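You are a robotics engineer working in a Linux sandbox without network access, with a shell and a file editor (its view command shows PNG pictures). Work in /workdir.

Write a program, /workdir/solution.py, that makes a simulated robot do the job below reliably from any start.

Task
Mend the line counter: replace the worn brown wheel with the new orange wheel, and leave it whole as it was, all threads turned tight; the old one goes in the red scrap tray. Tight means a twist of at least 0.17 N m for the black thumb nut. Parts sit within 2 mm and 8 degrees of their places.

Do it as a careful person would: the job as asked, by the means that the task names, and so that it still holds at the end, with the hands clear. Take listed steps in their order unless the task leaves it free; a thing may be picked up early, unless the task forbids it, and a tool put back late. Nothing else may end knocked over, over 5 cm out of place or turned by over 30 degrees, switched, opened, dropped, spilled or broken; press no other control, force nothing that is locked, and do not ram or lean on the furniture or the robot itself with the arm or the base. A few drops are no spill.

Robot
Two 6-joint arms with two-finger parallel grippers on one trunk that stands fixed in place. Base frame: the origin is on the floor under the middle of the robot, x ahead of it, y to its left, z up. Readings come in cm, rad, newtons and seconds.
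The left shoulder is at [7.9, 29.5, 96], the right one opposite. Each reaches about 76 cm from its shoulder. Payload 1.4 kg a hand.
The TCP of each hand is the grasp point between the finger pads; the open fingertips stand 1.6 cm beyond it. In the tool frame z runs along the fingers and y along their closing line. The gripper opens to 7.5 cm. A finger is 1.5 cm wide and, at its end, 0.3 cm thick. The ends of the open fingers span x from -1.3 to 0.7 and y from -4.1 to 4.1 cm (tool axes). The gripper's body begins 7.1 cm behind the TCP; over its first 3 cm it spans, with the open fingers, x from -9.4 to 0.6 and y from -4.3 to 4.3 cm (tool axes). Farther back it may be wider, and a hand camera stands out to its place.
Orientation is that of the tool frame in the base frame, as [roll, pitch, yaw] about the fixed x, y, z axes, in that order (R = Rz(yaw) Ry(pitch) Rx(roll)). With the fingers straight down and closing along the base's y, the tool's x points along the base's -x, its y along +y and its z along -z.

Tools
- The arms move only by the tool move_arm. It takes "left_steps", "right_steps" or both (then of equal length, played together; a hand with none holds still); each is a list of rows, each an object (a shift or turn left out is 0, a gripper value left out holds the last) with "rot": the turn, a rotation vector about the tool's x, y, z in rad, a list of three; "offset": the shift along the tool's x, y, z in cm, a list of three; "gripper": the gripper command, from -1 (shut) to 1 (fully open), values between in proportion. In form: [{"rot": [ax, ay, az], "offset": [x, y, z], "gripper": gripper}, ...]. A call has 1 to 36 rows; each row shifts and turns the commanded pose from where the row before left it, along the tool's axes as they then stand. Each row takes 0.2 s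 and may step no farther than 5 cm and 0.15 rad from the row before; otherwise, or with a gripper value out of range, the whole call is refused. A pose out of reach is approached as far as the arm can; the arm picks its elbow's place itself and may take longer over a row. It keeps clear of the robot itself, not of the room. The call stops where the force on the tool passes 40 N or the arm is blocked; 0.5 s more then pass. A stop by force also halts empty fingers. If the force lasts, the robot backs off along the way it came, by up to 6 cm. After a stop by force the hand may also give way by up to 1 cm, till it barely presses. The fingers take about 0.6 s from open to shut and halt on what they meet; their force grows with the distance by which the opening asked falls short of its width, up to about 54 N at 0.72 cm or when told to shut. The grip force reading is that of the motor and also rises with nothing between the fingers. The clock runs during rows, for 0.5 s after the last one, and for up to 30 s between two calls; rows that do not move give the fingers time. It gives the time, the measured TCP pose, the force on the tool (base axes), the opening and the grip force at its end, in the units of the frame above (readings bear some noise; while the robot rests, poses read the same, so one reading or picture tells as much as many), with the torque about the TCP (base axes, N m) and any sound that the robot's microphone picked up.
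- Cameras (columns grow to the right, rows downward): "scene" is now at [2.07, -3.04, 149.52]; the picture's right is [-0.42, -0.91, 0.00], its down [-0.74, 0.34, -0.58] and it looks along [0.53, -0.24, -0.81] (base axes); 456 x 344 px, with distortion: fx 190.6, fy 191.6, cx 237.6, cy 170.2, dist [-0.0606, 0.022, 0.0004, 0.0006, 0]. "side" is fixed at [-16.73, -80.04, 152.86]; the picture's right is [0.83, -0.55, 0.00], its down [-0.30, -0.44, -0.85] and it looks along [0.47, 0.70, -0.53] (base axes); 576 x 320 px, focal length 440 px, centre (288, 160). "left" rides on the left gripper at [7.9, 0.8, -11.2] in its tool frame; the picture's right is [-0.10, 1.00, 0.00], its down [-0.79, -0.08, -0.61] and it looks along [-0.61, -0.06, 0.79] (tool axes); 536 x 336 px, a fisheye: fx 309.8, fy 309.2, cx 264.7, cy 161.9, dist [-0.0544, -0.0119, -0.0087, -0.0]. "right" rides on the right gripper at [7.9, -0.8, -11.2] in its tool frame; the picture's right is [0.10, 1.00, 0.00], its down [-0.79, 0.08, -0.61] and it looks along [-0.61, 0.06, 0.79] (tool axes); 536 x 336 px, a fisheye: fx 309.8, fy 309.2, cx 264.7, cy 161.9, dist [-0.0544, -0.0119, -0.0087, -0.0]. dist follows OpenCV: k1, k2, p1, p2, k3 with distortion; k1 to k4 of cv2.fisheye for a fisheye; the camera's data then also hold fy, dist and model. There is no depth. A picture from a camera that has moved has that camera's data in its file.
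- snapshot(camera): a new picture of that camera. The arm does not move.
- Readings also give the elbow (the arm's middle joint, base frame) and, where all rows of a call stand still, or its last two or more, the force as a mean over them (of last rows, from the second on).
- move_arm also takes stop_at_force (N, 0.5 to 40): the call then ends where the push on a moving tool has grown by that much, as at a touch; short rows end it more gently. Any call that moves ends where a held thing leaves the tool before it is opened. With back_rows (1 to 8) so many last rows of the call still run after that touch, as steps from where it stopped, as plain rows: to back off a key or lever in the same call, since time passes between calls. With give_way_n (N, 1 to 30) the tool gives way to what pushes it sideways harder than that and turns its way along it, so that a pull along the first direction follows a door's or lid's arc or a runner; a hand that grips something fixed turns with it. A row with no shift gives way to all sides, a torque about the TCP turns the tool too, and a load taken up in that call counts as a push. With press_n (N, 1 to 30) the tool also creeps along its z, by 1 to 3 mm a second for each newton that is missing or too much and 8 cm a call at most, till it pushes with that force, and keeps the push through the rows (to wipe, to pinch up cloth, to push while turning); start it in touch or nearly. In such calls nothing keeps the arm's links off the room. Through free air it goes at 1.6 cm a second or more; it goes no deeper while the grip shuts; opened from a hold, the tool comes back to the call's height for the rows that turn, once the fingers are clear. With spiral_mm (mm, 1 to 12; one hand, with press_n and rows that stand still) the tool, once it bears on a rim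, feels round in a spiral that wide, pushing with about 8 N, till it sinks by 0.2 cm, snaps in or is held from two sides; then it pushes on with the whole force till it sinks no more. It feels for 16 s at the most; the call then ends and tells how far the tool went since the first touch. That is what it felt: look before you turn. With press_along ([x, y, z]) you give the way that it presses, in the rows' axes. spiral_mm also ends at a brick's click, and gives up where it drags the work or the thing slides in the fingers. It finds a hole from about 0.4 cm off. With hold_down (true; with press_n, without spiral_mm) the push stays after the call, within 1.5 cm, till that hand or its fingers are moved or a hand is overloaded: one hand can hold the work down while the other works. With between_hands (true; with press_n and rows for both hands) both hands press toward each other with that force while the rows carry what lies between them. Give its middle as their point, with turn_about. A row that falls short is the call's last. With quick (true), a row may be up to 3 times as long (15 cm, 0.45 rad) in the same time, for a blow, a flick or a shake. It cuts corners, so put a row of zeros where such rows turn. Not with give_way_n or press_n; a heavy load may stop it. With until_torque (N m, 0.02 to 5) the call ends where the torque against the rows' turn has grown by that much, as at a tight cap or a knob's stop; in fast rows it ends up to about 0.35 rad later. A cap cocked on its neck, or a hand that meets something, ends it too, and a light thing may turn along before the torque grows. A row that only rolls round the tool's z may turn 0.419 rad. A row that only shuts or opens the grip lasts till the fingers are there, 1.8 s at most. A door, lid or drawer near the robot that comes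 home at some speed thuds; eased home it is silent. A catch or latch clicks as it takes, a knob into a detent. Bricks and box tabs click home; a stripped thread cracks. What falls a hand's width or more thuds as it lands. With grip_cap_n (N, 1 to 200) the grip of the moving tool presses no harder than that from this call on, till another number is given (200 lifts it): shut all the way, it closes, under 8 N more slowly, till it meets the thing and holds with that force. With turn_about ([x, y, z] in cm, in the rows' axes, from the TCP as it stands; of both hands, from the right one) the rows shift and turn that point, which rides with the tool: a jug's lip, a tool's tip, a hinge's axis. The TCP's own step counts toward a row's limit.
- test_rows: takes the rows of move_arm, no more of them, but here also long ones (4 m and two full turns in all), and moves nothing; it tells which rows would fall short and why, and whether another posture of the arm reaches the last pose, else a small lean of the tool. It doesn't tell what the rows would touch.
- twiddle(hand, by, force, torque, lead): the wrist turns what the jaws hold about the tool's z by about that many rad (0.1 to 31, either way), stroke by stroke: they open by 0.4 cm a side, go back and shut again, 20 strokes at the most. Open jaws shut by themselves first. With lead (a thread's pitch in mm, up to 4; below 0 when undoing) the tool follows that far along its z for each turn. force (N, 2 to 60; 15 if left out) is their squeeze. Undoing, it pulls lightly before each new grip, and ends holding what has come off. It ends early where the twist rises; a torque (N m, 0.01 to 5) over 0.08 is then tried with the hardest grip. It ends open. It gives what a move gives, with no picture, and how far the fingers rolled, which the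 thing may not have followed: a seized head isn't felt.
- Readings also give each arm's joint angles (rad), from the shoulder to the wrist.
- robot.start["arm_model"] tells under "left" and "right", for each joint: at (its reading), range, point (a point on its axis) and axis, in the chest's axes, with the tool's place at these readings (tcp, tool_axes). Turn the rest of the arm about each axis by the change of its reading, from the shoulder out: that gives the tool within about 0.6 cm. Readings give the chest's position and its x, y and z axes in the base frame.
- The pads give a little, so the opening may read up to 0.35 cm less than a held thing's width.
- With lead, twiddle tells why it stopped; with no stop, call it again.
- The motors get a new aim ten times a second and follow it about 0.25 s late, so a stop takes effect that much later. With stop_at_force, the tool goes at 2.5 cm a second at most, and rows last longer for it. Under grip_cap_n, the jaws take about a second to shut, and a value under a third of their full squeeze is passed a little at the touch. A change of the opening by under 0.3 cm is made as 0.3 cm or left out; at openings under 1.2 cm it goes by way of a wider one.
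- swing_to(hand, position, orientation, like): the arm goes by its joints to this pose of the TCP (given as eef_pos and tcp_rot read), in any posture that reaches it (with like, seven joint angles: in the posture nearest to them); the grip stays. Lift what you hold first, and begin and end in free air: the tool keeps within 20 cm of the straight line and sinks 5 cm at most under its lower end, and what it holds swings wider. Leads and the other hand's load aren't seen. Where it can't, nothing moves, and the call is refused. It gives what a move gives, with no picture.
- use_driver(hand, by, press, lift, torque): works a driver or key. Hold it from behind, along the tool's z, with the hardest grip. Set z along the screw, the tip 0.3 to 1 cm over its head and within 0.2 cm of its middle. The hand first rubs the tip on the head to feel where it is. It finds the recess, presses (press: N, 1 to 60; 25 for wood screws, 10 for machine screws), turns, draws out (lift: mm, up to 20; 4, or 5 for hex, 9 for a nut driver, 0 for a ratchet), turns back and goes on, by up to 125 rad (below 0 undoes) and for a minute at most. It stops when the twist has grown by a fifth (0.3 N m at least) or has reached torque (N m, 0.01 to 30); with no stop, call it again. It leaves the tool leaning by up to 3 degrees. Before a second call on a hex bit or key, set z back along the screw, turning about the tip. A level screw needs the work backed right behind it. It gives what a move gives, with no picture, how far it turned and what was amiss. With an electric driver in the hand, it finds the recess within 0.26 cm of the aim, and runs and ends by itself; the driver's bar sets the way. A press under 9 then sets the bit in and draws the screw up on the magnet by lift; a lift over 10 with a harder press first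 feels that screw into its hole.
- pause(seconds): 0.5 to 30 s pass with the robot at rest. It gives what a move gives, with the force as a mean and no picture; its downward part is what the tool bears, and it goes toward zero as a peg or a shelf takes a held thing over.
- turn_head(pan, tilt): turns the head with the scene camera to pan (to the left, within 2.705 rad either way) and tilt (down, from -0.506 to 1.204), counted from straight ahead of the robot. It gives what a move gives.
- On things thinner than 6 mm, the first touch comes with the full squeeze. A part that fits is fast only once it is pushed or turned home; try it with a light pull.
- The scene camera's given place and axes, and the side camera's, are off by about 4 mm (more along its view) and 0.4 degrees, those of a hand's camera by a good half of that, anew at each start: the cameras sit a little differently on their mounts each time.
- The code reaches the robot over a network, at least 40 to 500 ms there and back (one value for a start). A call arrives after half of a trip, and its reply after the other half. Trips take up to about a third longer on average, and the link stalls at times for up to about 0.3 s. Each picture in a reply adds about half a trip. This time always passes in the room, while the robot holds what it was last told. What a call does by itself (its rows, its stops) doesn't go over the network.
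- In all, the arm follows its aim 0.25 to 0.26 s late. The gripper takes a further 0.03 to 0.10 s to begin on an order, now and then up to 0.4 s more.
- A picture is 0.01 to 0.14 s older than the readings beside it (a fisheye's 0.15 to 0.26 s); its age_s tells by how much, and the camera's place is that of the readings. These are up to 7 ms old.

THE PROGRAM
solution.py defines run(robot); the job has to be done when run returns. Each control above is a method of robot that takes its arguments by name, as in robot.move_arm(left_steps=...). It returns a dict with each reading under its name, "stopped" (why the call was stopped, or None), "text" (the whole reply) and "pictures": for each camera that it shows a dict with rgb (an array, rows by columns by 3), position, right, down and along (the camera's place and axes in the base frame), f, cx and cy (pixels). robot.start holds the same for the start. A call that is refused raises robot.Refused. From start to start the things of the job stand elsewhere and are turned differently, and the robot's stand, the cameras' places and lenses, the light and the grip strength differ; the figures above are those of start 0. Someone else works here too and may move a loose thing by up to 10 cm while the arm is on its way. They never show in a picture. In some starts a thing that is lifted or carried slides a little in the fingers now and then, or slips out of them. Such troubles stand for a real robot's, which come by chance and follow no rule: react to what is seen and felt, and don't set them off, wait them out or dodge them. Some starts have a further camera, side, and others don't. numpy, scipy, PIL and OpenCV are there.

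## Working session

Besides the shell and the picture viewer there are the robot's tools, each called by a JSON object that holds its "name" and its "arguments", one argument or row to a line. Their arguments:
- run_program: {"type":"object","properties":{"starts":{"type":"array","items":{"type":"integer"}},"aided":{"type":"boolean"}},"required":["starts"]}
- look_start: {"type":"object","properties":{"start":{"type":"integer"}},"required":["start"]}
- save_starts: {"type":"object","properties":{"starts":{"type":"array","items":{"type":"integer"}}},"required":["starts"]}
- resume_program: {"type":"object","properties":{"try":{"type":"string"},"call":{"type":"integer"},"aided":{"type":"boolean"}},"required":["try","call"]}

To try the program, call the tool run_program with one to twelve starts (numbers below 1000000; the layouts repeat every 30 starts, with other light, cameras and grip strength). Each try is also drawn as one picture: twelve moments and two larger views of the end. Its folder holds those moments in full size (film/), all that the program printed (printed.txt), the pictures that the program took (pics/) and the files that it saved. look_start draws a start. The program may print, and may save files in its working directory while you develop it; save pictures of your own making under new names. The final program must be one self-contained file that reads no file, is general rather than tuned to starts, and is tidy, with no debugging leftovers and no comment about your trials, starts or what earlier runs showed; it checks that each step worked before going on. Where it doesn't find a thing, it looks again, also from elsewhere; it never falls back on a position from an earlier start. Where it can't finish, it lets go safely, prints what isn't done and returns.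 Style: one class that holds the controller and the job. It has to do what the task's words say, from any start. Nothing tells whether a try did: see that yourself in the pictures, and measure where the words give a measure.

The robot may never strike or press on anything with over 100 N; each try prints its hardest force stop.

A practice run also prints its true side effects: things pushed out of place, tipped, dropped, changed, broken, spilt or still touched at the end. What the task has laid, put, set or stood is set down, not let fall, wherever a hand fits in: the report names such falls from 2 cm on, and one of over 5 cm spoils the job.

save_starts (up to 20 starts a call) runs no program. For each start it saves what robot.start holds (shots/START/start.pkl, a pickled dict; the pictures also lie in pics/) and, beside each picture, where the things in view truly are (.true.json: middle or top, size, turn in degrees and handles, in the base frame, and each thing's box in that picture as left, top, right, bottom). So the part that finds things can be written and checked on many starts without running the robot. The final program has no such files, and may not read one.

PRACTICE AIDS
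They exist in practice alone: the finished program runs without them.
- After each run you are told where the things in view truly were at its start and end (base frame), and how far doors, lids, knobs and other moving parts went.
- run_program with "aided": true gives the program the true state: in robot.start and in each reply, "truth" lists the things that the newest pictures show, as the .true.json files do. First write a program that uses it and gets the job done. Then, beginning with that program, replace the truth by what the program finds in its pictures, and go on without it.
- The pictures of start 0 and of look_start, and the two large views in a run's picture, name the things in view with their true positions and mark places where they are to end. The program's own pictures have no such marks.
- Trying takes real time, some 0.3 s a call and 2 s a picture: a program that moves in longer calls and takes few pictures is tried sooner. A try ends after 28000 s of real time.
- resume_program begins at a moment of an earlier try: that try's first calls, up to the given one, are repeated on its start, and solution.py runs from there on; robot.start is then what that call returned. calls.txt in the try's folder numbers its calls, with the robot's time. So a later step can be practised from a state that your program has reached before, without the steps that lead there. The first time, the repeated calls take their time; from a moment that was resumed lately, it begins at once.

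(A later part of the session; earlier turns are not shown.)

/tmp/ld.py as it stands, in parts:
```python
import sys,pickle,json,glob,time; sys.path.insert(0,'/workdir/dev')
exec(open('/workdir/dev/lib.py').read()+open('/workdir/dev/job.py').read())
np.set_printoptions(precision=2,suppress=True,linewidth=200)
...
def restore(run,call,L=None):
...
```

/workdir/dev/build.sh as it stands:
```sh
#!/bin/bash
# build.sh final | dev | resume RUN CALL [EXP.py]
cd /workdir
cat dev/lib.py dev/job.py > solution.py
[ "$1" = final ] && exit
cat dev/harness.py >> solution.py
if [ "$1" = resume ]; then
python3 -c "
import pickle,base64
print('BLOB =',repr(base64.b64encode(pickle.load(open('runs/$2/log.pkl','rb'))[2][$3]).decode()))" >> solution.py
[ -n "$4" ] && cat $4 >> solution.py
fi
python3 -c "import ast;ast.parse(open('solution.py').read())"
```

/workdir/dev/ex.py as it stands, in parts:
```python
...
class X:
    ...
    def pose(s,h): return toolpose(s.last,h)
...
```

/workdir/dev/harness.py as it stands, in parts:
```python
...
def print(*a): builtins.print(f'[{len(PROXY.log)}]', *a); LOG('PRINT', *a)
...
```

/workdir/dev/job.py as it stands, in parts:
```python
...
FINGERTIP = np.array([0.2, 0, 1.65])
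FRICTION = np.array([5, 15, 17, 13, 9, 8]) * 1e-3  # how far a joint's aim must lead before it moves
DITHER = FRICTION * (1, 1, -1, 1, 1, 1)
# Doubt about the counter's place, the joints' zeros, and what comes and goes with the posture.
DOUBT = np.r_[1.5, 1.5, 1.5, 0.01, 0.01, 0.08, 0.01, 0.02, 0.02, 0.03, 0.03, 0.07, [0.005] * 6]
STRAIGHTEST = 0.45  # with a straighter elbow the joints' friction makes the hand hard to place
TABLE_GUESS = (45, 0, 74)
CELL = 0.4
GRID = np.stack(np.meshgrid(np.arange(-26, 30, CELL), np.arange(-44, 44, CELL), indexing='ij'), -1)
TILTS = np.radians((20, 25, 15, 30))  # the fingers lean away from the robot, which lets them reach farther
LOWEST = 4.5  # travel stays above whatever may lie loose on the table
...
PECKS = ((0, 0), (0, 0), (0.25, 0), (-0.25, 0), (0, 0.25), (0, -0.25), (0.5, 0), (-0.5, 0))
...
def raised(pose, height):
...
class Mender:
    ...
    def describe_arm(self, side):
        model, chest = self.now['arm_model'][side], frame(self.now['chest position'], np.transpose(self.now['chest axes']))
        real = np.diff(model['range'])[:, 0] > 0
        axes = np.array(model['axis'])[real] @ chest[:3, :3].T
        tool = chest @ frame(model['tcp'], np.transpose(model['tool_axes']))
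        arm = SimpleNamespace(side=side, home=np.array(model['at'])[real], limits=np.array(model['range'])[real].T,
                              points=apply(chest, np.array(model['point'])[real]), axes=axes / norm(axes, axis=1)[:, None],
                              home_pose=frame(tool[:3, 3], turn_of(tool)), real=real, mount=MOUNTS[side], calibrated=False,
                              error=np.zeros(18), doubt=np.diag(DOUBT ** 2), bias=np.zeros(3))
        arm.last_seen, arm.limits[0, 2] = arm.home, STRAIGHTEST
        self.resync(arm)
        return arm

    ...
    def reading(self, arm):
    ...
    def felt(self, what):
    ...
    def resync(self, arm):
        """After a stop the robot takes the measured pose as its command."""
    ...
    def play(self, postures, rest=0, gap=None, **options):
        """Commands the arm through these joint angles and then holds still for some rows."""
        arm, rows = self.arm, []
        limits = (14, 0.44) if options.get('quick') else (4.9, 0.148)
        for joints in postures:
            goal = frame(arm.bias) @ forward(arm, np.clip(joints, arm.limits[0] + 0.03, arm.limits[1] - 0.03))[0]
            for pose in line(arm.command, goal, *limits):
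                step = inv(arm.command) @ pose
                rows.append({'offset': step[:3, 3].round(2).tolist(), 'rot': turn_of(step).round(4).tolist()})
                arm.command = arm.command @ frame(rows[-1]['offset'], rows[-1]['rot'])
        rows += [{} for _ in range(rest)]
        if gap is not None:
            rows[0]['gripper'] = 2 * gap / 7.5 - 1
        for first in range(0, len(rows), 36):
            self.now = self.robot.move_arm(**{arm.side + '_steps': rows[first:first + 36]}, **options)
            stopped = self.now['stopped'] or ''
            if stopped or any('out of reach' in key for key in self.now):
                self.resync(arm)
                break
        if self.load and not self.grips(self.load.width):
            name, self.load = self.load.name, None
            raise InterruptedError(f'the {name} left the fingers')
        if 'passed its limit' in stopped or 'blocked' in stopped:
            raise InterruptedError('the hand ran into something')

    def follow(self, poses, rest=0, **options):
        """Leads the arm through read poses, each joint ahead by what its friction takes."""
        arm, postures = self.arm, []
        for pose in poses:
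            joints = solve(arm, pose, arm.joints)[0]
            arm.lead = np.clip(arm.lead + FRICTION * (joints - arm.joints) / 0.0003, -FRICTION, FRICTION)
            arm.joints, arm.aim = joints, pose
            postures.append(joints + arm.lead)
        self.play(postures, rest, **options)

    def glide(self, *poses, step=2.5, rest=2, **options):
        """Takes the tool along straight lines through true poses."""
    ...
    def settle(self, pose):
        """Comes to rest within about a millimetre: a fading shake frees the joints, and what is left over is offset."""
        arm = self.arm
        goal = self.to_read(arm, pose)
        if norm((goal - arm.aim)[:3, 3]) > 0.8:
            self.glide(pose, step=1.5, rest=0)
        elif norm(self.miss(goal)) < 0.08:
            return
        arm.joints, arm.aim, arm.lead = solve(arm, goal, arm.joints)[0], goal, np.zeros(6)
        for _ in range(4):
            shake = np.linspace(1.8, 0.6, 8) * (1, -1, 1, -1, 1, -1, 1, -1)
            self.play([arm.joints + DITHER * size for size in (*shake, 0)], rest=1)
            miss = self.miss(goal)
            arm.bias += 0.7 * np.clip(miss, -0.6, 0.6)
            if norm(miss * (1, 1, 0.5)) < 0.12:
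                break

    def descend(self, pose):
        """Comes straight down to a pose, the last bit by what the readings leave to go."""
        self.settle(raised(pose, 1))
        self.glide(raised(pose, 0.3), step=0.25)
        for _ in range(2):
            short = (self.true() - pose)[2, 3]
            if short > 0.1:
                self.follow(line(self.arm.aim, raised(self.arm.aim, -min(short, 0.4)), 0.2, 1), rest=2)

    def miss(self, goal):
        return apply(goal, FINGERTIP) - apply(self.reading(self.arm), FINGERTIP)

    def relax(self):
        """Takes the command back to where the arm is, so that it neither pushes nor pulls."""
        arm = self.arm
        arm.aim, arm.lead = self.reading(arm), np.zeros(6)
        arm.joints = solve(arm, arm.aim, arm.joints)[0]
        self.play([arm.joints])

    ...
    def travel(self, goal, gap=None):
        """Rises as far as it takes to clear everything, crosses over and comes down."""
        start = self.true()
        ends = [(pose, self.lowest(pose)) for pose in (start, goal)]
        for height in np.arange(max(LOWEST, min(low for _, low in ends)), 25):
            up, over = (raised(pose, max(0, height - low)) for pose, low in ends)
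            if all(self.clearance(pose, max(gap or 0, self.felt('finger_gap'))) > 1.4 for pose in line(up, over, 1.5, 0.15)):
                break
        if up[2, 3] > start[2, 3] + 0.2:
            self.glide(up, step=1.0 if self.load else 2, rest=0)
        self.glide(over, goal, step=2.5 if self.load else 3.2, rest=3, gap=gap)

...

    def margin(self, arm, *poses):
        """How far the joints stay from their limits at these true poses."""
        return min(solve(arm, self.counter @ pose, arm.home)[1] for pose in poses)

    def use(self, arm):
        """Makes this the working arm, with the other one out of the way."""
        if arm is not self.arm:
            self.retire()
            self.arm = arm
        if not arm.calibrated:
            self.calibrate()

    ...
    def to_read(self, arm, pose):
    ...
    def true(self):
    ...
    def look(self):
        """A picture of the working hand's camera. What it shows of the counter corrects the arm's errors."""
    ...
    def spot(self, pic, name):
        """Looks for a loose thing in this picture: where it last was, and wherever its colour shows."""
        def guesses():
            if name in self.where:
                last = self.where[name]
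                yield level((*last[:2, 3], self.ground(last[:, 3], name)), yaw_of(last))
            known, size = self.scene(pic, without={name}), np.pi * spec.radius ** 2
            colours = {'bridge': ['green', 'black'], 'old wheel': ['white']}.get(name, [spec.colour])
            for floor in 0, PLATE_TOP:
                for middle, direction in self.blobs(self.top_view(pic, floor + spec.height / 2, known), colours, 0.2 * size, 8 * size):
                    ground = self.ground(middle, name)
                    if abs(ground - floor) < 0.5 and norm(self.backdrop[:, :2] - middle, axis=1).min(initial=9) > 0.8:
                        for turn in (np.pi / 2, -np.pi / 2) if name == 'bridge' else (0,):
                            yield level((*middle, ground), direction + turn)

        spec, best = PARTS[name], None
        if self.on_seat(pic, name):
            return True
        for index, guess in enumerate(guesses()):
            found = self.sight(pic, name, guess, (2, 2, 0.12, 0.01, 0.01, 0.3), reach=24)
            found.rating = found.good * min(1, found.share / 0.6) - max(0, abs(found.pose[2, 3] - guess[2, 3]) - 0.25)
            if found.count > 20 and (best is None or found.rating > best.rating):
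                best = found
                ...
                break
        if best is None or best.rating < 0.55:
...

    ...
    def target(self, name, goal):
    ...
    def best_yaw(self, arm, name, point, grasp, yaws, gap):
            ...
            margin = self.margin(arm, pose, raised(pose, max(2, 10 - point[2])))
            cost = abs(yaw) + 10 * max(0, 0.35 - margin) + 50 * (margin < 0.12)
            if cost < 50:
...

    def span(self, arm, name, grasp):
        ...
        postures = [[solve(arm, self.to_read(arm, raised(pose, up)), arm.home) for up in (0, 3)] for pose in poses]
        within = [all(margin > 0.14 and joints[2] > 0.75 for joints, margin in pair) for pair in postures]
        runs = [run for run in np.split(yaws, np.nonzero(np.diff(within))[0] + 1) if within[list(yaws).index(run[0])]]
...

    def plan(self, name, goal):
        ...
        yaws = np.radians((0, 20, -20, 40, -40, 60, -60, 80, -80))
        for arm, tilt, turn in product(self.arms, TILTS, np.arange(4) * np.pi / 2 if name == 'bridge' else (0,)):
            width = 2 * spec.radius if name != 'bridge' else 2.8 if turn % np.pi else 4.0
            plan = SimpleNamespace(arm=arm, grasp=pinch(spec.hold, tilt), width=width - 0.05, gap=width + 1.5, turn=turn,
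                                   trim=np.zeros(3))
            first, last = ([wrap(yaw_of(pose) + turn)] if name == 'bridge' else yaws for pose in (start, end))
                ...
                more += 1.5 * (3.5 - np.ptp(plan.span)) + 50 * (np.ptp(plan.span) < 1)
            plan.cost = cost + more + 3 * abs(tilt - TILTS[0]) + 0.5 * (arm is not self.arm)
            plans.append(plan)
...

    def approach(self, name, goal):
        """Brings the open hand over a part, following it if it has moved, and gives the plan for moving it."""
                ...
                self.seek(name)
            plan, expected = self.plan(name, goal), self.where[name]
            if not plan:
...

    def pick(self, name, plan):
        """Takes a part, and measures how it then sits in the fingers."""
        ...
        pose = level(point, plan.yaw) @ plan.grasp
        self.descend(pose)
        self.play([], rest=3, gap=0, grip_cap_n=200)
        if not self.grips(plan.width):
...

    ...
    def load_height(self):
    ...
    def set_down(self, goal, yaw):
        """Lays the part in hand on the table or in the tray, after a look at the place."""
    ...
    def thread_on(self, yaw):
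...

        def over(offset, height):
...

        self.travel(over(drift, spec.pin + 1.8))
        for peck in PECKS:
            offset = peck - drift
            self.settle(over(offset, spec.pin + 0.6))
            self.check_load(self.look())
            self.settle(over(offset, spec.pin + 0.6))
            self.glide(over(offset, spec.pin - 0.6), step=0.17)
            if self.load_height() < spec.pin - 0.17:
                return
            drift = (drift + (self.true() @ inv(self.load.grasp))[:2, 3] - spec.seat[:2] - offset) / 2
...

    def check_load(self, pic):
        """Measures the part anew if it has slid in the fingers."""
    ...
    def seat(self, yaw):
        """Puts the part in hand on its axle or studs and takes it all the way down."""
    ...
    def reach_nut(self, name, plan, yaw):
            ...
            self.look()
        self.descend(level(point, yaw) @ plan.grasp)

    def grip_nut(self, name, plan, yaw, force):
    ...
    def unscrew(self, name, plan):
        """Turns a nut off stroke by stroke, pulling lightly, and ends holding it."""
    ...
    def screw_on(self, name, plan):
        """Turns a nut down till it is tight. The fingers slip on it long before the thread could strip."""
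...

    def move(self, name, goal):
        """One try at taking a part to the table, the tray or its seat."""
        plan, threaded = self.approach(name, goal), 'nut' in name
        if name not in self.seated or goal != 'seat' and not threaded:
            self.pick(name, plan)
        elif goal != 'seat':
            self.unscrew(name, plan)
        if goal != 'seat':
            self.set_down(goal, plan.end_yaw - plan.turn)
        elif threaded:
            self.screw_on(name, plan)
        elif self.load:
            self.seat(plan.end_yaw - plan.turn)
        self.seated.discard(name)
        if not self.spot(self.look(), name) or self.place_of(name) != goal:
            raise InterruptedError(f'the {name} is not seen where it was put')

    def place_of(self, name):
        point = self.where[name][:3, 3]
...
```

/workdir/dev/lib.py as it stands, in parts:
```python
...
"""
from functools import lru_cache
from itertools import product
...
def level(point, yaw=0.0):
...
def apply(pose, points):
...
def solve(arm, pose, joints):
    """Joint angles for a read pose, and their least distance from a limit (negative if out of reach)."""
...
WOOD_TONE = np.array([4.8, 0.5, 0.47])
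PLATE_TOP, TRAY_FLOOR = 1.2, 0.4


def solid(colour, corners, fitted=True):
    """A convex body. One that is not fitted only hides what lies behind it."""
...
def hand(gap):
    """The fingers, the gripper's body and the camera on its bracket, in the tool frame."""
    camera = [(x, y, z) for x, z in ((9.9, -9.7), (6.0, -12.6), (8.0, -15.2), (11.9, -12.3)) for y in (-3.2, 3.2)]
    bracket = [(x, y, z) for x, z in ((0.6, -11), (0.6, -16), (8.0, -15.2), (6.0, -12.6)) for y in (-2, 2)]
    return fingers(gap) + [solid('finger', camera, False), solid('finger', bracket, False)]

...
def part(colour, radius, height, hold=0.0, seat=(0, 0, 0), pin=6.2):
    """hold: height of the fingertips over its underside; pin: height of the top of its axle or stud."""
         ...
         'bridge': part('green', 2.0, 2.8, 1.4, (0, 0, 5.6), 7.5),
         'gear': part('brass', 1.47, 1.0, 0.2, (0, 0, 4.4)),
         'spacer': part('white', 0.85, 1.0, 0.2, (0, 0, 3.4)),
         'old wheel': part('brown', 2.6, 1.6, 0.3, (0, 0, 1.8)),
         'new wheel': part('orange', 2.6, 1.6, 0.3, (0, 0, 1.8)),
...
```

```bash
cd /workdir && python3 - <<'E'
p='dev/lib.py'; s=open(p).read()
s=s.replace("'gear': part('brass', 1.47, 1.0, 0.2,","'gear': part('brass', 1.47, 1.0, 0.33,").replace("part('white', 0.85, 1.0, 0.2,","part('white', 0.85, 1.0, 0.3,").replace("2.6, 1.6, 0.3,","2.6, 1.6, 0.45,")
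s=s.replace("""    camera = [(x, y, z) for x, z in ((9.9, -9.7), (6.0, -12.6), (8.0, -15.2), (11.9, -12.3)) for y in (-3.2, 3.2)]
""","").replace("solid('finger', camera, False)","solid('finger', CAMERA, False)")
s=s.replace("PLATE_TOP, TRAY_FLOOR = 1.2, 0.4\n","PLATE_TOP, TRAY_FLOOR = 1.2, 0.4\nCAMERA = [(x, y, z) for x, z in ((9.9, -9.7), (6.0, -12.6), (8.0, -15.2), (11.9, -12.3)) for y in (-3.2, 3.2)]\n")
open(p,'w').write(s)
p='dev/job.py'; s=open(p).read()
def between(a,b): return s[s.index(a):s.index(b)]
def rep(a,b):
    global s
    assert a in s,a
    s=s.replace(a,b)
rep("FRICTION = np.array([5, 15, 17, 13, 9, 8]) * 1e-3","FRICTION = np.array([4, 14, 15, 10, 8, 6]) * 1e-3")
rep("DITHER = FRICTION * (1, 1, -1, 1, 1, 1)","DITHER = np.array([5, 15, -17, 13, 9, 8]) * 1e-3")
rep("STRAIGHTEST = 0.45  # with a straighter elbow the joints' friction makes the hand hard to place\n",
    "ELBOW = 0.8  # with a straighter elbow the joints' friction makes the hand hard to place\nBODY_FRONT, BODY_TOP = 17, 89  # a hand's camera must not get behind and under this edge of the robot\n")
rep("arm.last_seen, arm.limits[0, 2] = arm.home, STRAIGHTEST","arm.last_seen, arm.band = arm.home, FRICTION")
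rep("TILTS = np.radians((20, 25, 15, 30))","TILTS = np.radians((20, 25, 15, 30, 10, 35, 40))")
rep("""            if stopped or any('out of reach' in key for key in self.now):
                self.resync(arm)
                break
""","""            short = any('out of reach' in key for key in self.now)
            if short and not stopped:
                with suppress(self.robot.Refused):
                    self.now = self.robot.swing_to(hand=arm.side, position=self.felt('eef_pos'), orientation=self.felt('tcp_rot'),
                                                   like=self.felt('joint angles'))
            if short or stopped:
                self.resync(arm)
                break
""")
rep("arm.lead = np.clip(arm.lead + FRICTION * (joints - arm.joints) / 0.0003, -FRICTION, FRICTION)","arm.lead = np.clip(arm.lead + FRICTION * (joints - arm.joints) / 0.0003, -arm.band, arm.band)")
rep(between("    def descend(self","    def miss("),'''    def descend(self, pose, heights=(0.6, 0.3, 0)):
        """Comes down in stages to these heights over a pose; each stage tells how much lead the joints really need."""
        arm = self.arm
        for height in heights:
            self.glide(raised(pose, height), step=0.2)
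            lag = arm.joints - solve(arm, self.reading(arm), arm.joints)[0]
            arm.band = np.clip(np.abs(arm.lead) + lag * np.sign(arm.lead), 0.3 * FRICTION, 2.2 * FRICTION)

''')
rep("""        goal = self.to_read(arm, pose)
        if norm((goal""","""        goal, arm.band = self.to_read(arm, pose), FRICTION
        if norm((goal""")
rep("""        arm.aim, arm.lead = self.reading(arm), np.zeros(6)
        arm.joints = solve""","""        arm.aim, arm.lead, arm.band = self.reading(arm), np.zeros(6), FRICTION
        arm.joints = solve""")
rep("""        start = self.true()
        ends =""","""        start, self.arm.band = self.true(), FRICTION
        ends =""")
rep("        self.descend(pose)\n","        self.settle(raised(pose, 1.1))\n        self.descend(pose)\n")
rep("        self.descend(level(point, yaw) @ plan.grasp)\n","        self.settle(level(point + (0, 0, 1.1), yaw) @ plan.grasp)\n        self.descend(level(point, yaw) @ plan.grasp)\n")
rep(between("    def margin(self","    def use("),'''    def margin(self, arm, *poses):
        """How much room the joints have left at these true poses; an elbow that is nearly straight has little."""
        least = np.inf
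        for read in (self.counter @ pose for pose in poses):
            if (apply(read, CAMERA)[:, ::2] < (BODY_FRONT, BODY_TOP)).all(1).any():
                return -1.0
            joints, room = solve(arm, read, arm.home)
            least = min(least, room, 0.3 * joints[2] / ELBOW)
        return least

''')
rep("cost = abs(yaw) + 10 * max(0, 0.35 - margin) + 50 * (margin < 0.12)","cost = abs(yaw) + 15 * max(0, 0.35 - margin) + 50 * (margin < 0.12)")
rep("margin > 0.14 and joints[2] > 0.75 for","room > 0.14 and joints[2] > 0.9 * ELBOW for"); rep("for joints, margin in pair","for joints, room in pair")
rep("""        for arm, tilt, turn in product(self.arms, TILTS, np.arange(4) * np.pi / 2 if name == 'bridge' else (0,)):
""","""        for tilt, arm, turn in product(TILTS, self.arms, np.arange(4) * np.pi / 2 if name == 'bridge' else (0,)):
            extra = 3 * abs(tilt - TILTS[0]) + 0.5 * (arm is not self.arm)
            if any(plan.cost < extra + 0.2 for plan in plans):
                continue
""")
rep("plan.cost = cost + more + 3 * abs(tilt - TILTS[0]) + 0.5 * (arm is not self.arm)","plan.cost = cost + more + extra")
rep("trim=np.zeros(3))","trim=np.zeros(3), goal=goal)")
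rep("plan, expected = self.plan(name, goal), self.where[name]","plan, expected = self.plan(name, goal) or self.plan(name, 'table'), self.where[name]")
rep("found.rating = found.good * min(1, found.share / 0.6) - max(0, abs(found.pose[2, 3] - guess[2, 3]) - 0.25)",
    "shown = min(1, max(found.share / 0.6, found.count / 100))\n            found.rating = found.good * shown - max(0, abs(found.pose[2, 3] - guess[2, 3]) - 0.25)")
rep(between("    def move(self","    def place_of("),'''    def move(self, name, goal):
        """One try at taking a part to the table, the tray or its seat. Where no hand reaches both places, it goes by the table."""
        plan, threaded = self.approach(name, goal), 'nut' in name
        if name not in self.seated or plan.goal != 'seat' and not threaded:
            self.pick(name, plan)
        elif plan.goal != 'seat':
            self.unscrew(name, plan)
        if plan.goal != 'seat':
            self.set_down(plan.goal, plan.end_yaw - plan.turn)
        elif threaded:
            self.screw_on(name, plan)
        elif self.load:
            self.seat(plan.end_yaw - plan.turn)
        self.seated.discard(name)
        if not self.spot(self.look(), name) or self.place_of(name) != goal:
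            raise InterruptedError(f'the {name} is not seen at its place')

''')
rep(between("        self.travel(over(drift, spec.pin + 1.8))","            if self.load_height() < spec.pin - 0.17"),'''        self.travel(over(drift, spec.pin + 1.8))
        for peck in PECKS:
            offset = peck - drift
            self.settle(over(offset, spec.pin + 0.9))
            self.check_load(self.look())
            self.settle(over(offset, spec.pin + 0.9))
            self.descend(over(offset, spec.pin), (0.5, 0.2))
            self.glide(over(offset, spec.pin - 0.6), step=0.17)
''')
open(p,'w').write(s)
p='dev/lib.py'; s=open(p).read()
rep("from functools import","from contextlib import suppress\nfrom functools import")
open(p,'w').write(s)
E
cat > /tmp/t6.py <<'E'
exec(open('/tmp/ld.py').read())
m=restore('015_start6',317)
for a in m.arms: a.limits[0,2]=0.03; a.band=FRICTION
for n,g in ('old wheel','tray'),('new wheel','seat'),('spacer','seat'),('gear','seat'),('bridge','seat'),('left nut','seat'),('right nut','seat'):
    t=time.time(); p=m.plan(n,g); print(n,p and (p.arm.side,np.degrees(np.arccos(-p.grasp[2,2])).round(),np.degrees([p.yaw,p.end_yaw,*getattr(p,'span',[])]),p.cost),time.time()-t)
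    m.where[n]=m.target(n,g)
E
python3 /tmp/t6.py
```

```text
old wheel ('right', np.float64(40.0), array([0., 0.]), np.float64(3.4450148629611412)) 3.221447229385376
new wheel ('right', np.float64(25.0), array([0., 0.]), np.float64(0.26179938779914946)) 0.4064617156982422
spacer ('right', np.float64(25.0), array([0., 0.]), np.float64(1.087548121732683)) 1.6251859664916992
gear ('right', np.float64(25.0), array([0., 0.]), np.float64(0.26179938779914946)) 0.478931188583374
bridge ('right', np.float64(25.0), array([-0.15,  0.  ]), np.float64(0.26444476502403924)) 0.23045897483825684
left nut ('left', np.float64(15.0), array([   0.  ,    0.  , -100.27,   30.08]), np.float64(2.6070203708985966)) 7.8561460971832275
right nut ('right', np.float64(30.0), array([  0.  ,   0.  , -60.16,  40.11]), np.float64(3.6396568593539773)) 10.434206008911133
```

```bash
cd /workdir && dev/build.sh dev
```

```text
(no output)
```

{"name": "run_program", "arguments": {
  "starts": [2,9,16,6],
  "aided": true
}}

```text
start 2: the program ran to its end; ended at 1190 s after 652 calls; force stops 0; side effects: none; picture: runs/017_start2/film.png
truly, at the start (base frame, cm): new orange wheel middle [55.8, 5.1, 74.8], turned 122.0 degrees; brass counter gear middle [46.5, 9.5, 78.9], turned -90.0 degrees; dial bridge middle [46.5, 9.5, 81.0], turned -90.0 degrees; black thumb nut middle [46.5, 15.3, 81.3], turned -90.0 degrees; black thumb nut middle [46.5, 3.7, 81.3], turned -90.0 degrees; worn brown wheel middle [46.5, 9.5, 76.6], turned -90.0 degrees; scrap tray top [47.1, -10.5, 74.4], turned 65.0 degrees; red scrap tray middle [47.1, -10.5, 75.5], turned 65.0 degrees
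truly, at the end (base frame, cm): new orange wheel middle [46.5, 9.5, 76.6], turned 121.0 degrees; brass counter gear middle [46.5, 9.5, 78.9], turned -89.0 degrees; dial bridge middle [46.5, 9.5, 81.0], turned -90.0 degrees; black thumb nut middle [46.5, 15.3, 81.3], turned 31.0 degrees; black thumb nut middle [46.5, 3.7, 81.3], turned -29.0 degrees; worn brown wheel middle [47.1, -10.7, 75.2], turned -110.0 degrees; scrap tray top [47.1, -10.5, 74.4], turned 65.0 degrees; red scrap tray middle [47.1, -10.5, 75.5], turned 65.0 degrees; green t-shirt middle [54.9, -48.5, 74.2], its own corners (two of the hem, then the upper outer ends) [[28.9, -66.8, 74.2], [28.9, -30.3, 74.3], [67.6, -21.1, 74.3], [67.6, -76.0, 74.3]], the middle of its top edge [77.3, -48.5, 74.2], 100% lying open
[337] Trying again: the new wheel does not go on.

start 9: the program ran to its end; ended at 1097 s after 581 calls; force stops 0; side effects: none; picture: runs/017_start9/film.png
truly, at the start (base frame, cm): new orange wheel middle [44.9, 4.4, 74.8], turned 79.0 degrees; dial bridge middle [46.5, -10.5, 81.0], turned -90.0 degrees; black thumb nut middle [46.5, -4.7, 81.3], turned -90.0 degrees; black thumb nut middle [46.5, -16.3, 81.3], turned -90.0 degrees; worn brown wheel middle [46.5, -10.5, 76.6], turned -90.0 degrees; scrap tray top [41.0, -31.0, 74.4], turned -72.0 degrees; red scrap tray middle [41.0, -31.0, 75.5], turned -72.0 degrees; leaflet middle [67.9, -17.3, 87.3], turned -97.0 degrees
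truly, at the end (base frame, cm): new orange wheel middle [46.5, -10.5, 76.6], turned 59.0 degrees; brass counter gear middle [46.5, -10.5, 78.9], turned -90.0 degrees; dial bridge middle [46.5, -10.5, 81.0], turned -90.0 degrees; black thumb nut middle [46.5, -4.7, 81.3], turned -41.0 degrees; black thumb nut middle [46.5, -16.3, 81.3], turned 71.0 degrees; worn brown wheel middle [40.7, -30.7, 75.2], turned -90.0 degrees; scrap tray top [41.0, -31.0, 74.4], turned -72.0 degrees; red scrap tray middle [41.0, -31.0, 75.5], turned -72.0 degrees
[459] Trying again: the left nut is not seen at its place.

start 16: the program ran to its end; ended at 1129 s after 624 calls; force stops 0; side effects: none; picture: runs/017_start16/film.png
truly, at the start (base frame, cm): new orange wheel middle [39.9, 1.1, 74.8], turned -147.0 degrees; brass counter gear middle [51.5, 4.5, 78.9], turned -90.0 degrees; dial bridge middle [51.5, 4.5, 81.0], turned -90.0 degrees; black thumb nut middle [51.5, 10.3, 81.3], turned -90.0 degrees; black thumb nut middle [51.5, -1.3, 81.3], turned -90.0 degrees; worn brown wheel middle [51.5, 4.5, 76.6], turned -90.0 degrees; scrap tray top [45.3, -12.7, 74.4], turned -104.0 degrees; red scrap tray middle [45.3, -12.7, 75.5], turned -104.0 degrees
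truly, at the end (base frame, cm): new orange wheel middle [51.5, 4.5, 76.6], turned -146.0 degrees; white spacer middle [51.5, 4.5, 77.9], turned -88.0 degrees; brass counter gear middle [51.5, 4.5, 78.9], turned -89.0 degrees; dial bridge middle [51.5, 4.5, 81.0], turned -90.0 degrees; black thumb nut middle [51.5, 10.3, 81.3], turned -45.0 degrees; black thumb nut middle [51.5, -1.3, 81.3], turned -76.0 degrees; worn brown wheel middle [45.3, -12.8, 75.2], turned -110.0 degrees; scrap tray top [45.4, -12.7, 74.4], turned -104.0 degrees; red scrap tray middle [45.4, -12.7, 75.5], turned -104.0 degrees

start 6: the program ran to its end; ended at 1538 s after 757 calls; force stops 0; side effects: none; picture: runs/017_start6/film.png
truly, at the start (base frame, cm): new orange wheel middle [33.1, 10.8, 74.8], turned 26.0 degrees; brass counter gear middle [47.4, 4.2, 78.9], turned -45.0 degrees; dial bridge middle [47.4, 4.2, 81.0], turned -45.0 degrees; black thumb nut middle [43.3, 8.3, 81.3], turned -45.0 degrees; black thumb nut middle [51.5, 0.1, 81.3], turned -45.0 degrees; worn brown wheel middle [47.4, 4.2, 76.6], turned -45.0 degrees; scrap tray top [62.6, -9.0, 74.4], turned -142.0 degrees; leaflet middle [62.4, 18.5, 87.3], turned -44.0 degrees; red scrap tray middle [62.6, -9.0, 75.5], turned -142.0 degrees
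truly, at the end (base frame, cm): new orange wheel middle [47.4, 4.3, 76.6], turned 28.0 degrees; brass counter gear middle [47.4, 4.3, 78.9], turned -45.0 degrees; dial bridge middle [47.3, 4.2, 81.0], turned -45.0 degrees; black thumb nut middle [43.3, 8.3, 81.3], turned 5.0 degrees; black thumb nut middle [51.5, 0.1, 81.3], turned -69.0 degrees; worn brown wheel middle [62.6, -9.0, 75.2], turned -39.0 degrees; scrap tray top [62.7, -9.0, 74.4], turned -142.0 degrees; leaflet middle [62.4, 18.5, 87.3], turned -44.0 degrees
[349] Trying again: the new wheel sticks above its place.
```

View /workdir/runs/017_start2/film.png

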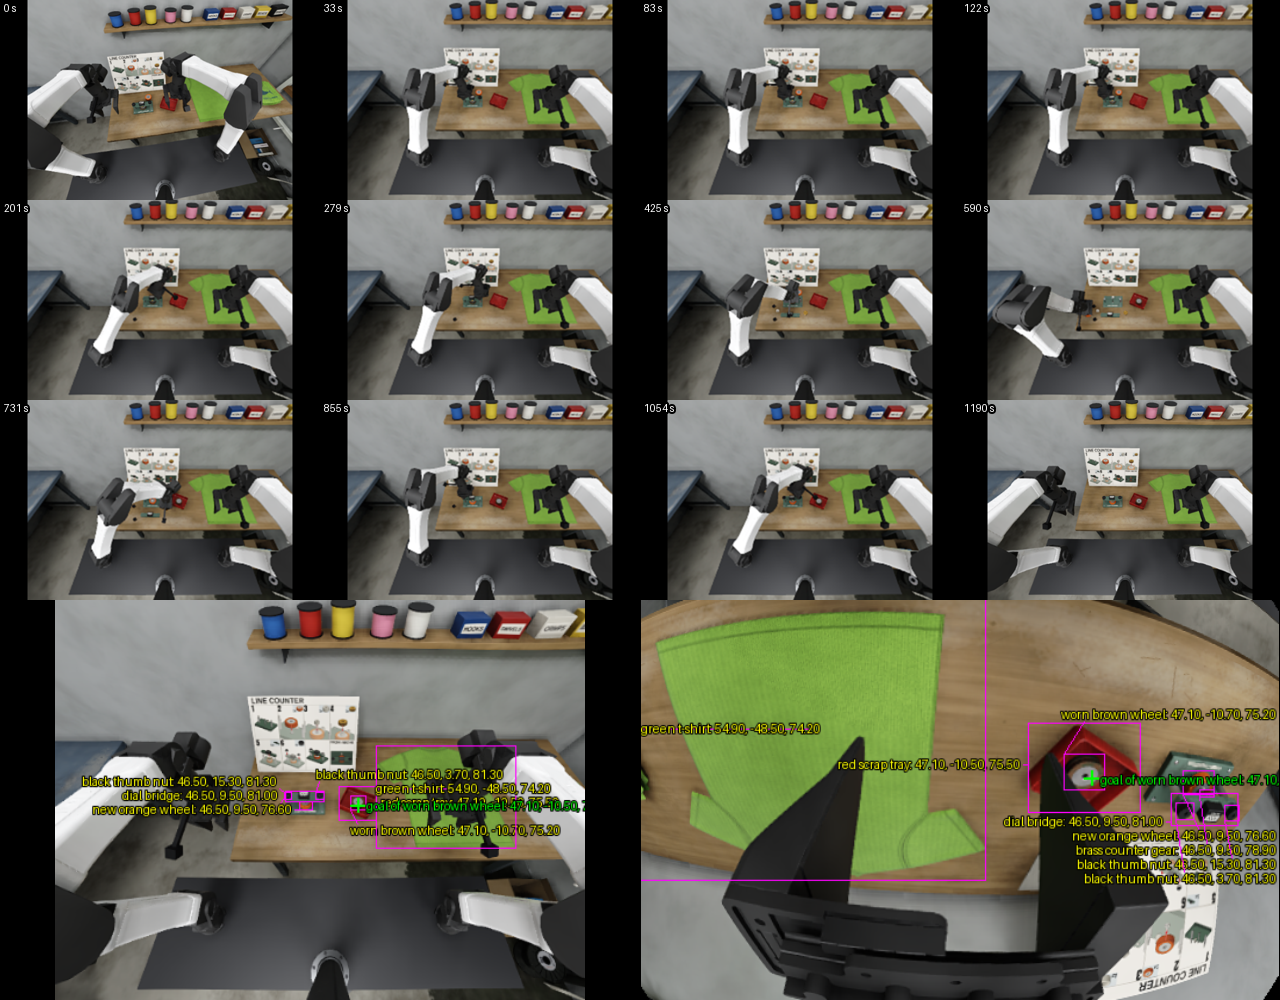

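```bash
cd /workdir && cp -r dev /tmp/dev_017 && sed -n '/===== 5/,/===== 10/p' runs/017_start2/dbg.txt | sed 's/ rot \[[^]]*\]//; s/ share [0-9.]*//; s/ F \[[^]]*\]//' | cut -c1-135 | head -130
```

```text
232 406 MARK ===== 5 old wheel -> tray
232 406 plan ('left', 'tilt 35', ([0., -20.]), 'cost 1.1') to [1.23 -20.29 0.4] 1.6s
235 412 look good 0.87 n 391 tip [0.03 0.33 5.69] moved [0.53 0.96 -1.46]
238 419 settle 3 miss [-0.08 -0.98 0.04] bias [0.77 -1.26 2.9]
239 421 glide miss [1.49 -1.21 0.71]
240 422 glide miss [0.97 -0.9 0.57]
241 424 glide miss [0.14 -0.47 -0.17]
243 425 look good 0.83 n 249 tip [-0. 0.03 2.15] moved [0.31 -0.2 -0.76]
243 425 sight old wheel good 0.98 n 147 [0.16 0.02 1.71] moved [1.34 0.39 -0.86] true (([0. , 0. , 1.8]), -90.0, 0)
246 431 look good 0.87 n 52 tip [0.71 -20.17 6.64] moved [0. 0. 0.]
246 431 sight tray good 0.70 n 118 [0.69 -20.34 0.1] moved [-5.44 -0.49 0.99] true (([0.6, -20. , 0.]), 65.0, 0)
246 431 sight tray good 0.54 n 92 [1.01 -20.47 0.09] moved [-17.72 2.15 0.9] true (([0.6, -20. , 0.]), 65.0, 0)
248 436 glide miss [0.48 2.16 -6.55] load [0.64 -20.56 0.55] true (([0.6, -20.2, 0.4]), -110.0, 0)
252 440 look good 0.92 n 44 tip [0.67 -20.45 5.33] moved [0. 0. 0.]
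252 440 sight old wheel good 0.97 n 161 [0.79 -20.54 0.65] moved [1.5 0.18 2.5] true (([0.6, -20.2, 0.4]), -110.0, 0)
252 440 MARK ===== 6 new wheel -> seat
252 440 plan ('left', 'tilt 30', ([0., 0.]), 'cost 0.5') to [0. 0. 1.8] 1.3s
255 445 look good 0.90 n 162 tip [9.27 -4.63 4.92] moved [-0.04 -1.15 -1.05]
255 445 sight new wheel good 0.95 n 174 [9.5 -4.43 -0.04] moved [3. -0.31 -0.36] true (([9.3, -4.4, -0.]), 122.0, 0)
259 455 settle 4 miss [-0.46 0.23 -1.37] bias [2.09 0.67 3.54]
260 457 glide miss [0.03 0.26 -1.41]
261 458 glide miss [0.98 0.03 -0.22]
262 460 glide miss [2.4 -0.63 0.27]
264 461 look good 0.82 n 313 tip [9.34 -4.55 0.43] moved [-0.3 -1.01 0.]
264 461 sight new wheel good 0.99 n 142 [9.45 -4.54 -0.04] moved [-0.31 -0.04 0.] true (([9.3, -4.5, -0.]), 122.0, 0)
269 473 settle 3 miss [0.06 -0.77 -0.25] bias [2.92 -1.59 4.96]
270 473 look good 0.90 n 211 tip [-0.16 0.14 7.46] moved [-0.67 0.64 -1.05]
270 473 sight new wheel good 1.00 n 168 [0.06 0.13 6.97] moved [0.89 -0.09 -0.56] true (([-0.1, 0.1, 7.]), 123.0, 1)
271 476 settle 1 miss [0.06 -0.42 -0.35] bias [2.96 -1.88 4.71]
272 478 glide miss [1.67 0.04 1.51] load [-0.18 -0. 6.53] true (([-0.2, 0. , 6.6]), 123.0, 1)
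273 479 glide miss [2.26 -0.78 0.58] load [-0.24 0.08 6.33] true (([-0.3, 0.1, 6.4]), 123.0, 1)
274 481 glide miss [3.21 -1.03 -5.31] load [-0.33 0.1 6.12] true (([-0.3, 0.1, 6.2]), 123.0, 1)
275 481 look good 0.89 n 221 tip [-0.37 0.13 6.63] moved [0.48 0.27 0.66]
275 481 sight new wheel good 0.99 n 169 [-0.23 0.12 6.14] moved [0.55 -0.09 -0.29] true (([-0.3, 0.1, 6.2]), 123.0, 1)
278 488 settle 3 miss [0.76 -0.42 0.95] bias [3.03 -1.41 5.12]
279 488 look good 0.89 n 212 tip [-0.15 -0.13 7.42] moved [-0.89 -1.31 -0.61]
279 488 sight new wheel good 1.00 n 166 [0.02 -0.15 6.9] moved [0.27 -0.02 -0.17] true (([-0.1, -0.2, 7.]), 122.0, 1)
280 491 settle 1 miss [-0.06 1.17 -0.13] bias [2.99 -0.59 5.02]
281 492 glide miss [2.91 -0.4 1.27] load [-0.14 -0.01 6.56] true (([-0.3, -0.1, 6.7]), 122.0, 1)
282 494 glide miss [1.7 0.63 -0.6] load [-0.01 -0.12 6.45] true (([-0.1, -0.1, 6.5]), 122.0, 0)
283 496 glide miss [3.47 -0.79 -4.87] load [-0.19 0.02 6.08] true (([-0.3, 0. , 6.2]), 122.0, 0)
284 496 look good 0.89 n 220 tip [-0.35 0. 6.6] moved [-0.15 -0.29 0.46]
284 496 sight new wheel good 0.99 n 169 [-0.19 -0.02 6.13] moved [0.06 -0. -0.41] true (([-0.3, 0. , 6.2]), 122.0, 0)
287 503 settle 3 miss [-0.38 0.37 0.04] bias [2.44 -0.22 3.32]
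288 503 look good 0.92 n 233 tip [0.38 -0.01 7.52] moved [-0.15 0.71 -0.6]
288 503 sight new wheel good 1.00 n 164 [0.59 -0.02 7.02] moved [0.31 -0.02 -0.18] true (([0.4, 0. , 7.1]), 122.0, 1)
288 503 settle 0 miss [-0.31 -0.39 0.59] bias [2.44 -0.22 3.32]
289 504 glide miss [1.28 -0.06 0.66] load [0.37 -0.06 6.63] true (([0.3, 0. , 6.7]), 122.0, 0)
290 506 glide miss [2.02 0.21 1.51] load [0.3 -0.08 6.25] true (([0.3, 0. , 6.3]), 122.0, 0)
291 508 glide miss [1.83 -0.38 -4.65] load [0.32 -0.03 6.06] true (([0.3, 0. , 6.2]), 122.0, 0)
292 508 look good 0.88 n 215 tip [0.22 0.03 6.59] moved [0.57 0.42 0.44]
292 508 sight new wheel good 0.99 n 166 [0.38 0.01 6.1] moved [-0.04 0.02 -0.67] true (([0.3, 0. , 6.2]), 122.0, 0)
294 512 settle 2 miss [-0.1 -0.55 1.06] bias [2.37 -0.61 4.06]
295 512 look good 0.92 n 220 tip [-0.18 0.03 7.41] moved [-0.2 0.09 -0.6]
295 512 sight new wheel good 1.00 n 167 [0.01 0.01 6.9] moved [0.34 -0.04 -0.19] true (([-0.1, 0. , 7.]), 122.0, 1)
297 518 settle 2 miss [0.09 -0.47 0.24] bias [2.71 -1.74 5.3]
298 520 glide miss [0.88 -0.43 -0.8] load [-0.12 -0. 6.77] true (([-0.2, 0. , 6.9]), 122.0, 1)
299 521 glide miss [2.82 -1.42 2.49] load [-0.32 0.1 6.14] true (([-0.4, 0.1, 6.2]), 122.0, 1)
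300 523 glide miss [2.68 -1.44 -5.09] load [-0.3 0.1 6.1] true (([-0.4, 0.1, 6.2]), 122.0, 1)
301 523 look good 0.89 n 220 tip [-0.39 0.14 6.62] moved [0.56 0.35 0.44]
301 523 sight new wheel good 0.99 n 169 [-0.28 0.11 6.14] moved [0.09 0.01 -0.31] true (([-0.4, 0.1, 6.2]), 122.0, 1)
303 527 settle 2 miss [-0.24 1.09 -0.75] bias [2.54 -0.98 4.78]
304 527 look good 0.88 n 213 tip [0.01 -0.09 7.61] moved [-1.03 -1.46 -0.5]
304 527 sight new wheel good 1.00 n 165 [0.17 -0.13 7.12] moved [0.22 -0.04 -0.13] true (([0. , -0.1, 7.2]), 121.0, 1)
307 536 settle 3 miss [-0.48 0.22 -0.13] bias [2.48 -0.15 3.82]
308 537 glide miss [0.94 -0.52 -0.05] load [0.15 0.21 6.7] true (([0. , 0.2, 6.8]), 122.0, 1)
309 539 glide miss [2.93 -1.03 2.83] load [-0.05 0.26 6.11] true (([-0.2, 0.3, 6.2]), 122.0, 1)
310 541 glide miss [3.17 -0.54 -4.95] load [-0.08 0.2 6.09] true (([-0.2, 0.3, 6.2]), 122.0, 1)
311 541 look good 0.93 n 232 tip [-0.19 0.29 6.6] moved [0.46 0.73 0.19]
311 541 sight new wheel good 0.99 n 167 [-0.03 0.27 6.13] moved [-0.01 -0.02 -0.4] true (([-0.2, 0.3, 6.2]), 122.0, 1)
313 545 settle 2 miss [-0.45 0.36 -0.78] bias [2.16 0.1 3.27]
314 545 look good 0.91 n 229 tip [0.16 -0.35 7.64] moved [-0.23 -0.11 -0.23]
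314 545 sight new wheel good 1.00 n 167 [0.32 -0.38 7.12] moved [0.28 -0.03 -0.16] true (([0.2, -0.4, 7.2]), 121.0, 0)
315 548 settle 1 miss [0.77 -0.65 0.91] bias [2.7 -0.36 3.9]
316 550 glide miss [2.07 -1.07 1.52] load [0.07 -0.21 6.54] true (([-0.1, -0.2, 6.6]), 121.0, 1)
317 551 glide miss [2.28 -0.94 1.06] load [0.05 -0.23 6.29] true (([-0.1, -0.2, 6.4]), 121.0, 1)
318 553 glide miss [1.81 -1.21 -4.42] load [0.1 -0.2 6.03] true (([0. , -0.2, 6.1]), 121.0, 0)
319 553 look good 0.90 n 224 tip [-0.05 -0.21 6.54] moved [0.07 -0.15 0.14]
319 553 sight new wheel good 1.00 n 169 [0.08 -0.23 6.06] moved [-0.25 0.03 -1.1] true (([0. , -0.2, 6.1]), 121.0, 0)
321 557 settle 2 miss [-0.07 0.46 -0.7] bias [2.65 -0.03 3.42]
322 557 look good 0.88 n 229 tip [0.57 -0.18 7.61] moved [-0.46 -0.55 -0.29]
322 557 sight new wheel good 0.99 n 168 [0.73 -0.2 7.09] moved [0.58 -0.07 -0.31] true (([0.6, -0.2, 7.2]), 121.0, 1)
323 560 settle 1 miss [-0.77 0.78 -0.7] bias [2.12 0.52 2.93]
324 562 glide miss [2.73 -0.83 2.11] load [0.46 -0.01 6.48] true (([0.4, 0. , 6.6]), 121.0, 1)
325 563 glide miss [0.67 -0.08 1.03] load [0.67 -0.08 6.3] true (([0.6, -0.1, 6.4]), 121.0, 0)
326 565 glide miss [0.87 0.49 -5.22] load [0.65 -0.15 6.11] true (([0.6, -0.1, 6.2]), 121.0, 0)
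327 565 look good 0.91 n 229 tip [0.53 -0.09 6.6] moved [0.16 0.54 0.1]
327 565 sight new wheel good 0.99 n 169 [0.71 -0.1 6.13] moved [0.32 -0.01 -0.45] true (([0.6, -0.1, 6.2]), 121.0, 0)
330 572 settle 3 miss [-1.15 0.07 -0.31] bias [2.02 -0.62 3.35]
331 572 look good 0.89 n 214 tip [-0.36 0.06 7.57] moved [0.2 0.67 -0.48]
331 572 sight new wheel good 1.00 n 168 [-0.19 -0. 7.11] moved [0.19 -0.05 -0.11] true (([-0.4, 0. , 7.2]), 122.0, 0)
333 578 settle 2 miss [-0.2 0.21 0.27] bias [2.55 -1.54 4.36]
334 580 glide miss [2.01 -0.8 2.47] load [-0.55 0.07 6.44] true (([-0.6, 0.1, 6.5]), 122.0, 1)
335 581 glide miss [2.75 -1.1 2.12] load [-0.62 0.1 6.18] true (([-0.7, 0.1, 6.3]), 122.0, 1)
336 583 glide miss [2.91 -1.44 -4.96] load [-0.63 0.12 6.08] true (([-0.7, 0.1, 6.2]), 122.0, 1)
337 583 look good 0.92 n 237 tip [-0.77 0.15 6.62] moved [0.21 0.16 0.45]
337 583 sight new wheel good 0.99 n 169 [-0.6 0.13 6.13] moved [-0.03 -0. -0.35] true (([-0.7, 0.1, 6.2]), 122.0, 1)
337 583 PRINT Trying again: the new wheel does not go on.
340 589 look good 0.91 n 165 tip [-10.12 17.41 4.97] moved [-1.56 -0.17 -0.28]
342 593 glide miss [2.52 1.33 -5.65] load [-9.87 17.46 0.04] true (([-9.9, 17.2, -0.]), 121.0, 1)
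345 597 plan ('left', 'tilt 20', ([0., 0.]), 'cost 0.0') to [0. 0. 1.8] 0.1s
347 599 look good 0.91 n 156 tip [-9.68 17.38 5.36] moved [-0.71 0.17 0.41]
347 599 sight new wheel good 1.00 n 188 [-10. 17.45 0.04] moved [-1.37 -0.04 0.41] true (([-9.9, 17.2, -0.]), 121.0, 0)
351 608 settle 4 miss [0.1 -0.21 -0.14] bias [0.16 -0.46 1.48]
352 610 glide miss [2.91 -0.4 1.05]
353 612 glide miss [1.24 0.39 -0.2]
354 613 glide miss [0.87 0.6 -0.13]
356 615 look good 0.82 n 121 tip [-10.11 17.5 0.45] moved [-0.03 0.85 -0.06]
356 615 sight new wheel good 1.00 n 182 [-9.95 17.49 0.04] moved [0.26 -0.05 -0.03] true (([-9.9, 17.3, -0.]), 121.0, 0)
361 627 settle 3 miss [0.78 -0.26 0.09] bias [2.44 -0.96 4.33]
362 627 look good 0.95 n 230 tip [-0.22 -0.01 7.45] moved [-0.18 -0.39 -0.53]
362 627 sight new wheel good 0.99 n 181 [-0.15 -0.02 7.06] moved [-0.23 0.01 0.23] true (([-0.2, 0. , 7.1]), 121.0, 1)
363 630 settle 1 miss [0.51 -0.57 -0.41] bias [2.8 -1.36 4.05]
364 632 glide miss [1.05 0.38 1.38] load [-0.11 -0.04 6.55] true (([-0.2, 0. , 6.6]), 121.0, 1)
365 634 glide miss [1.6 0.06 1.36] load [-0.17 -0.01 6.26] true (([-0.2, 0. , 6.3]), 121.0, 1)
366 636 glide miss [1.82 -0.34 -5.08] load [-0.19 0.03 6.1] true (([-0.3, 0. , 6.2]), 121.0, 1)
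367 636 look good 0.93 n 247 tip [-0.27 0.08 6.56] moved [0.36 0.54 0.42]
367 636 sight new wheel good 1.00 n 182 [-0.2 0.04 6.16] moved [-0.52 0.06 -0.15] true (([-0.3, 0. , 6.2]), 121.0, 1)
369 640 settle 2 miss [0.16 0.05 0.25] bias [2.91 -1.32 4.22]
370 640 look good 0.95 n 229 tip [-0.06 -0.1 7.42] moved [-0.65 -0.78 -0.49]
370 640 sight new wheel good 0.98 n 180 [0.03 -0.1 7.05] moved [0.17 -0.02 0.02] true (([-0.1, -0.1, 7.1]), 121.0, 1)
371 643 settle 1 miss [0.7 0.54 -0.29] bias [3.41 -0.94 4.02]
372 644 glide miss [0.83 0.68 2.1] load [0. -0.08 6.48] true (([0. , -0.1, 6.5]), 121.0, 1)
373 646 glide miss [1.72 0.17 2.88] load [-0.09 -0.03 6.1] true (([-0.1, -0.1, 6.2]), 121.0, 1)
374 648 glide miss [0.48 0.29 -3.39] load [0.04 -0.05 5.93] true (([0. , -0.1, 6.]), 121.0, 0)
375 651 glide miss [-0.1 -0.84 -2.51] load [0.01 0.08 1.75] true (([0. , 0. , 1.8]), 121.0, 0)
379 656 look good 0.93 n 265 tip [0.59 -0.31 6.96] moved [-0.3 -0.9 -0.43]
379 656 sight new wheel good 1.00 n 179 [0.01 0.01 1.82] moved [0.06 0.12 0.19] true (([0. , 0. , 1.8]), 121.0, 0)
379 656 MARK ===== 7 spacer -> seat
379 656 plan ('left', 'tilt 20', ([0., 0.]), 'cost 0.5') to [0. 0. 3.4] 0.3s
```

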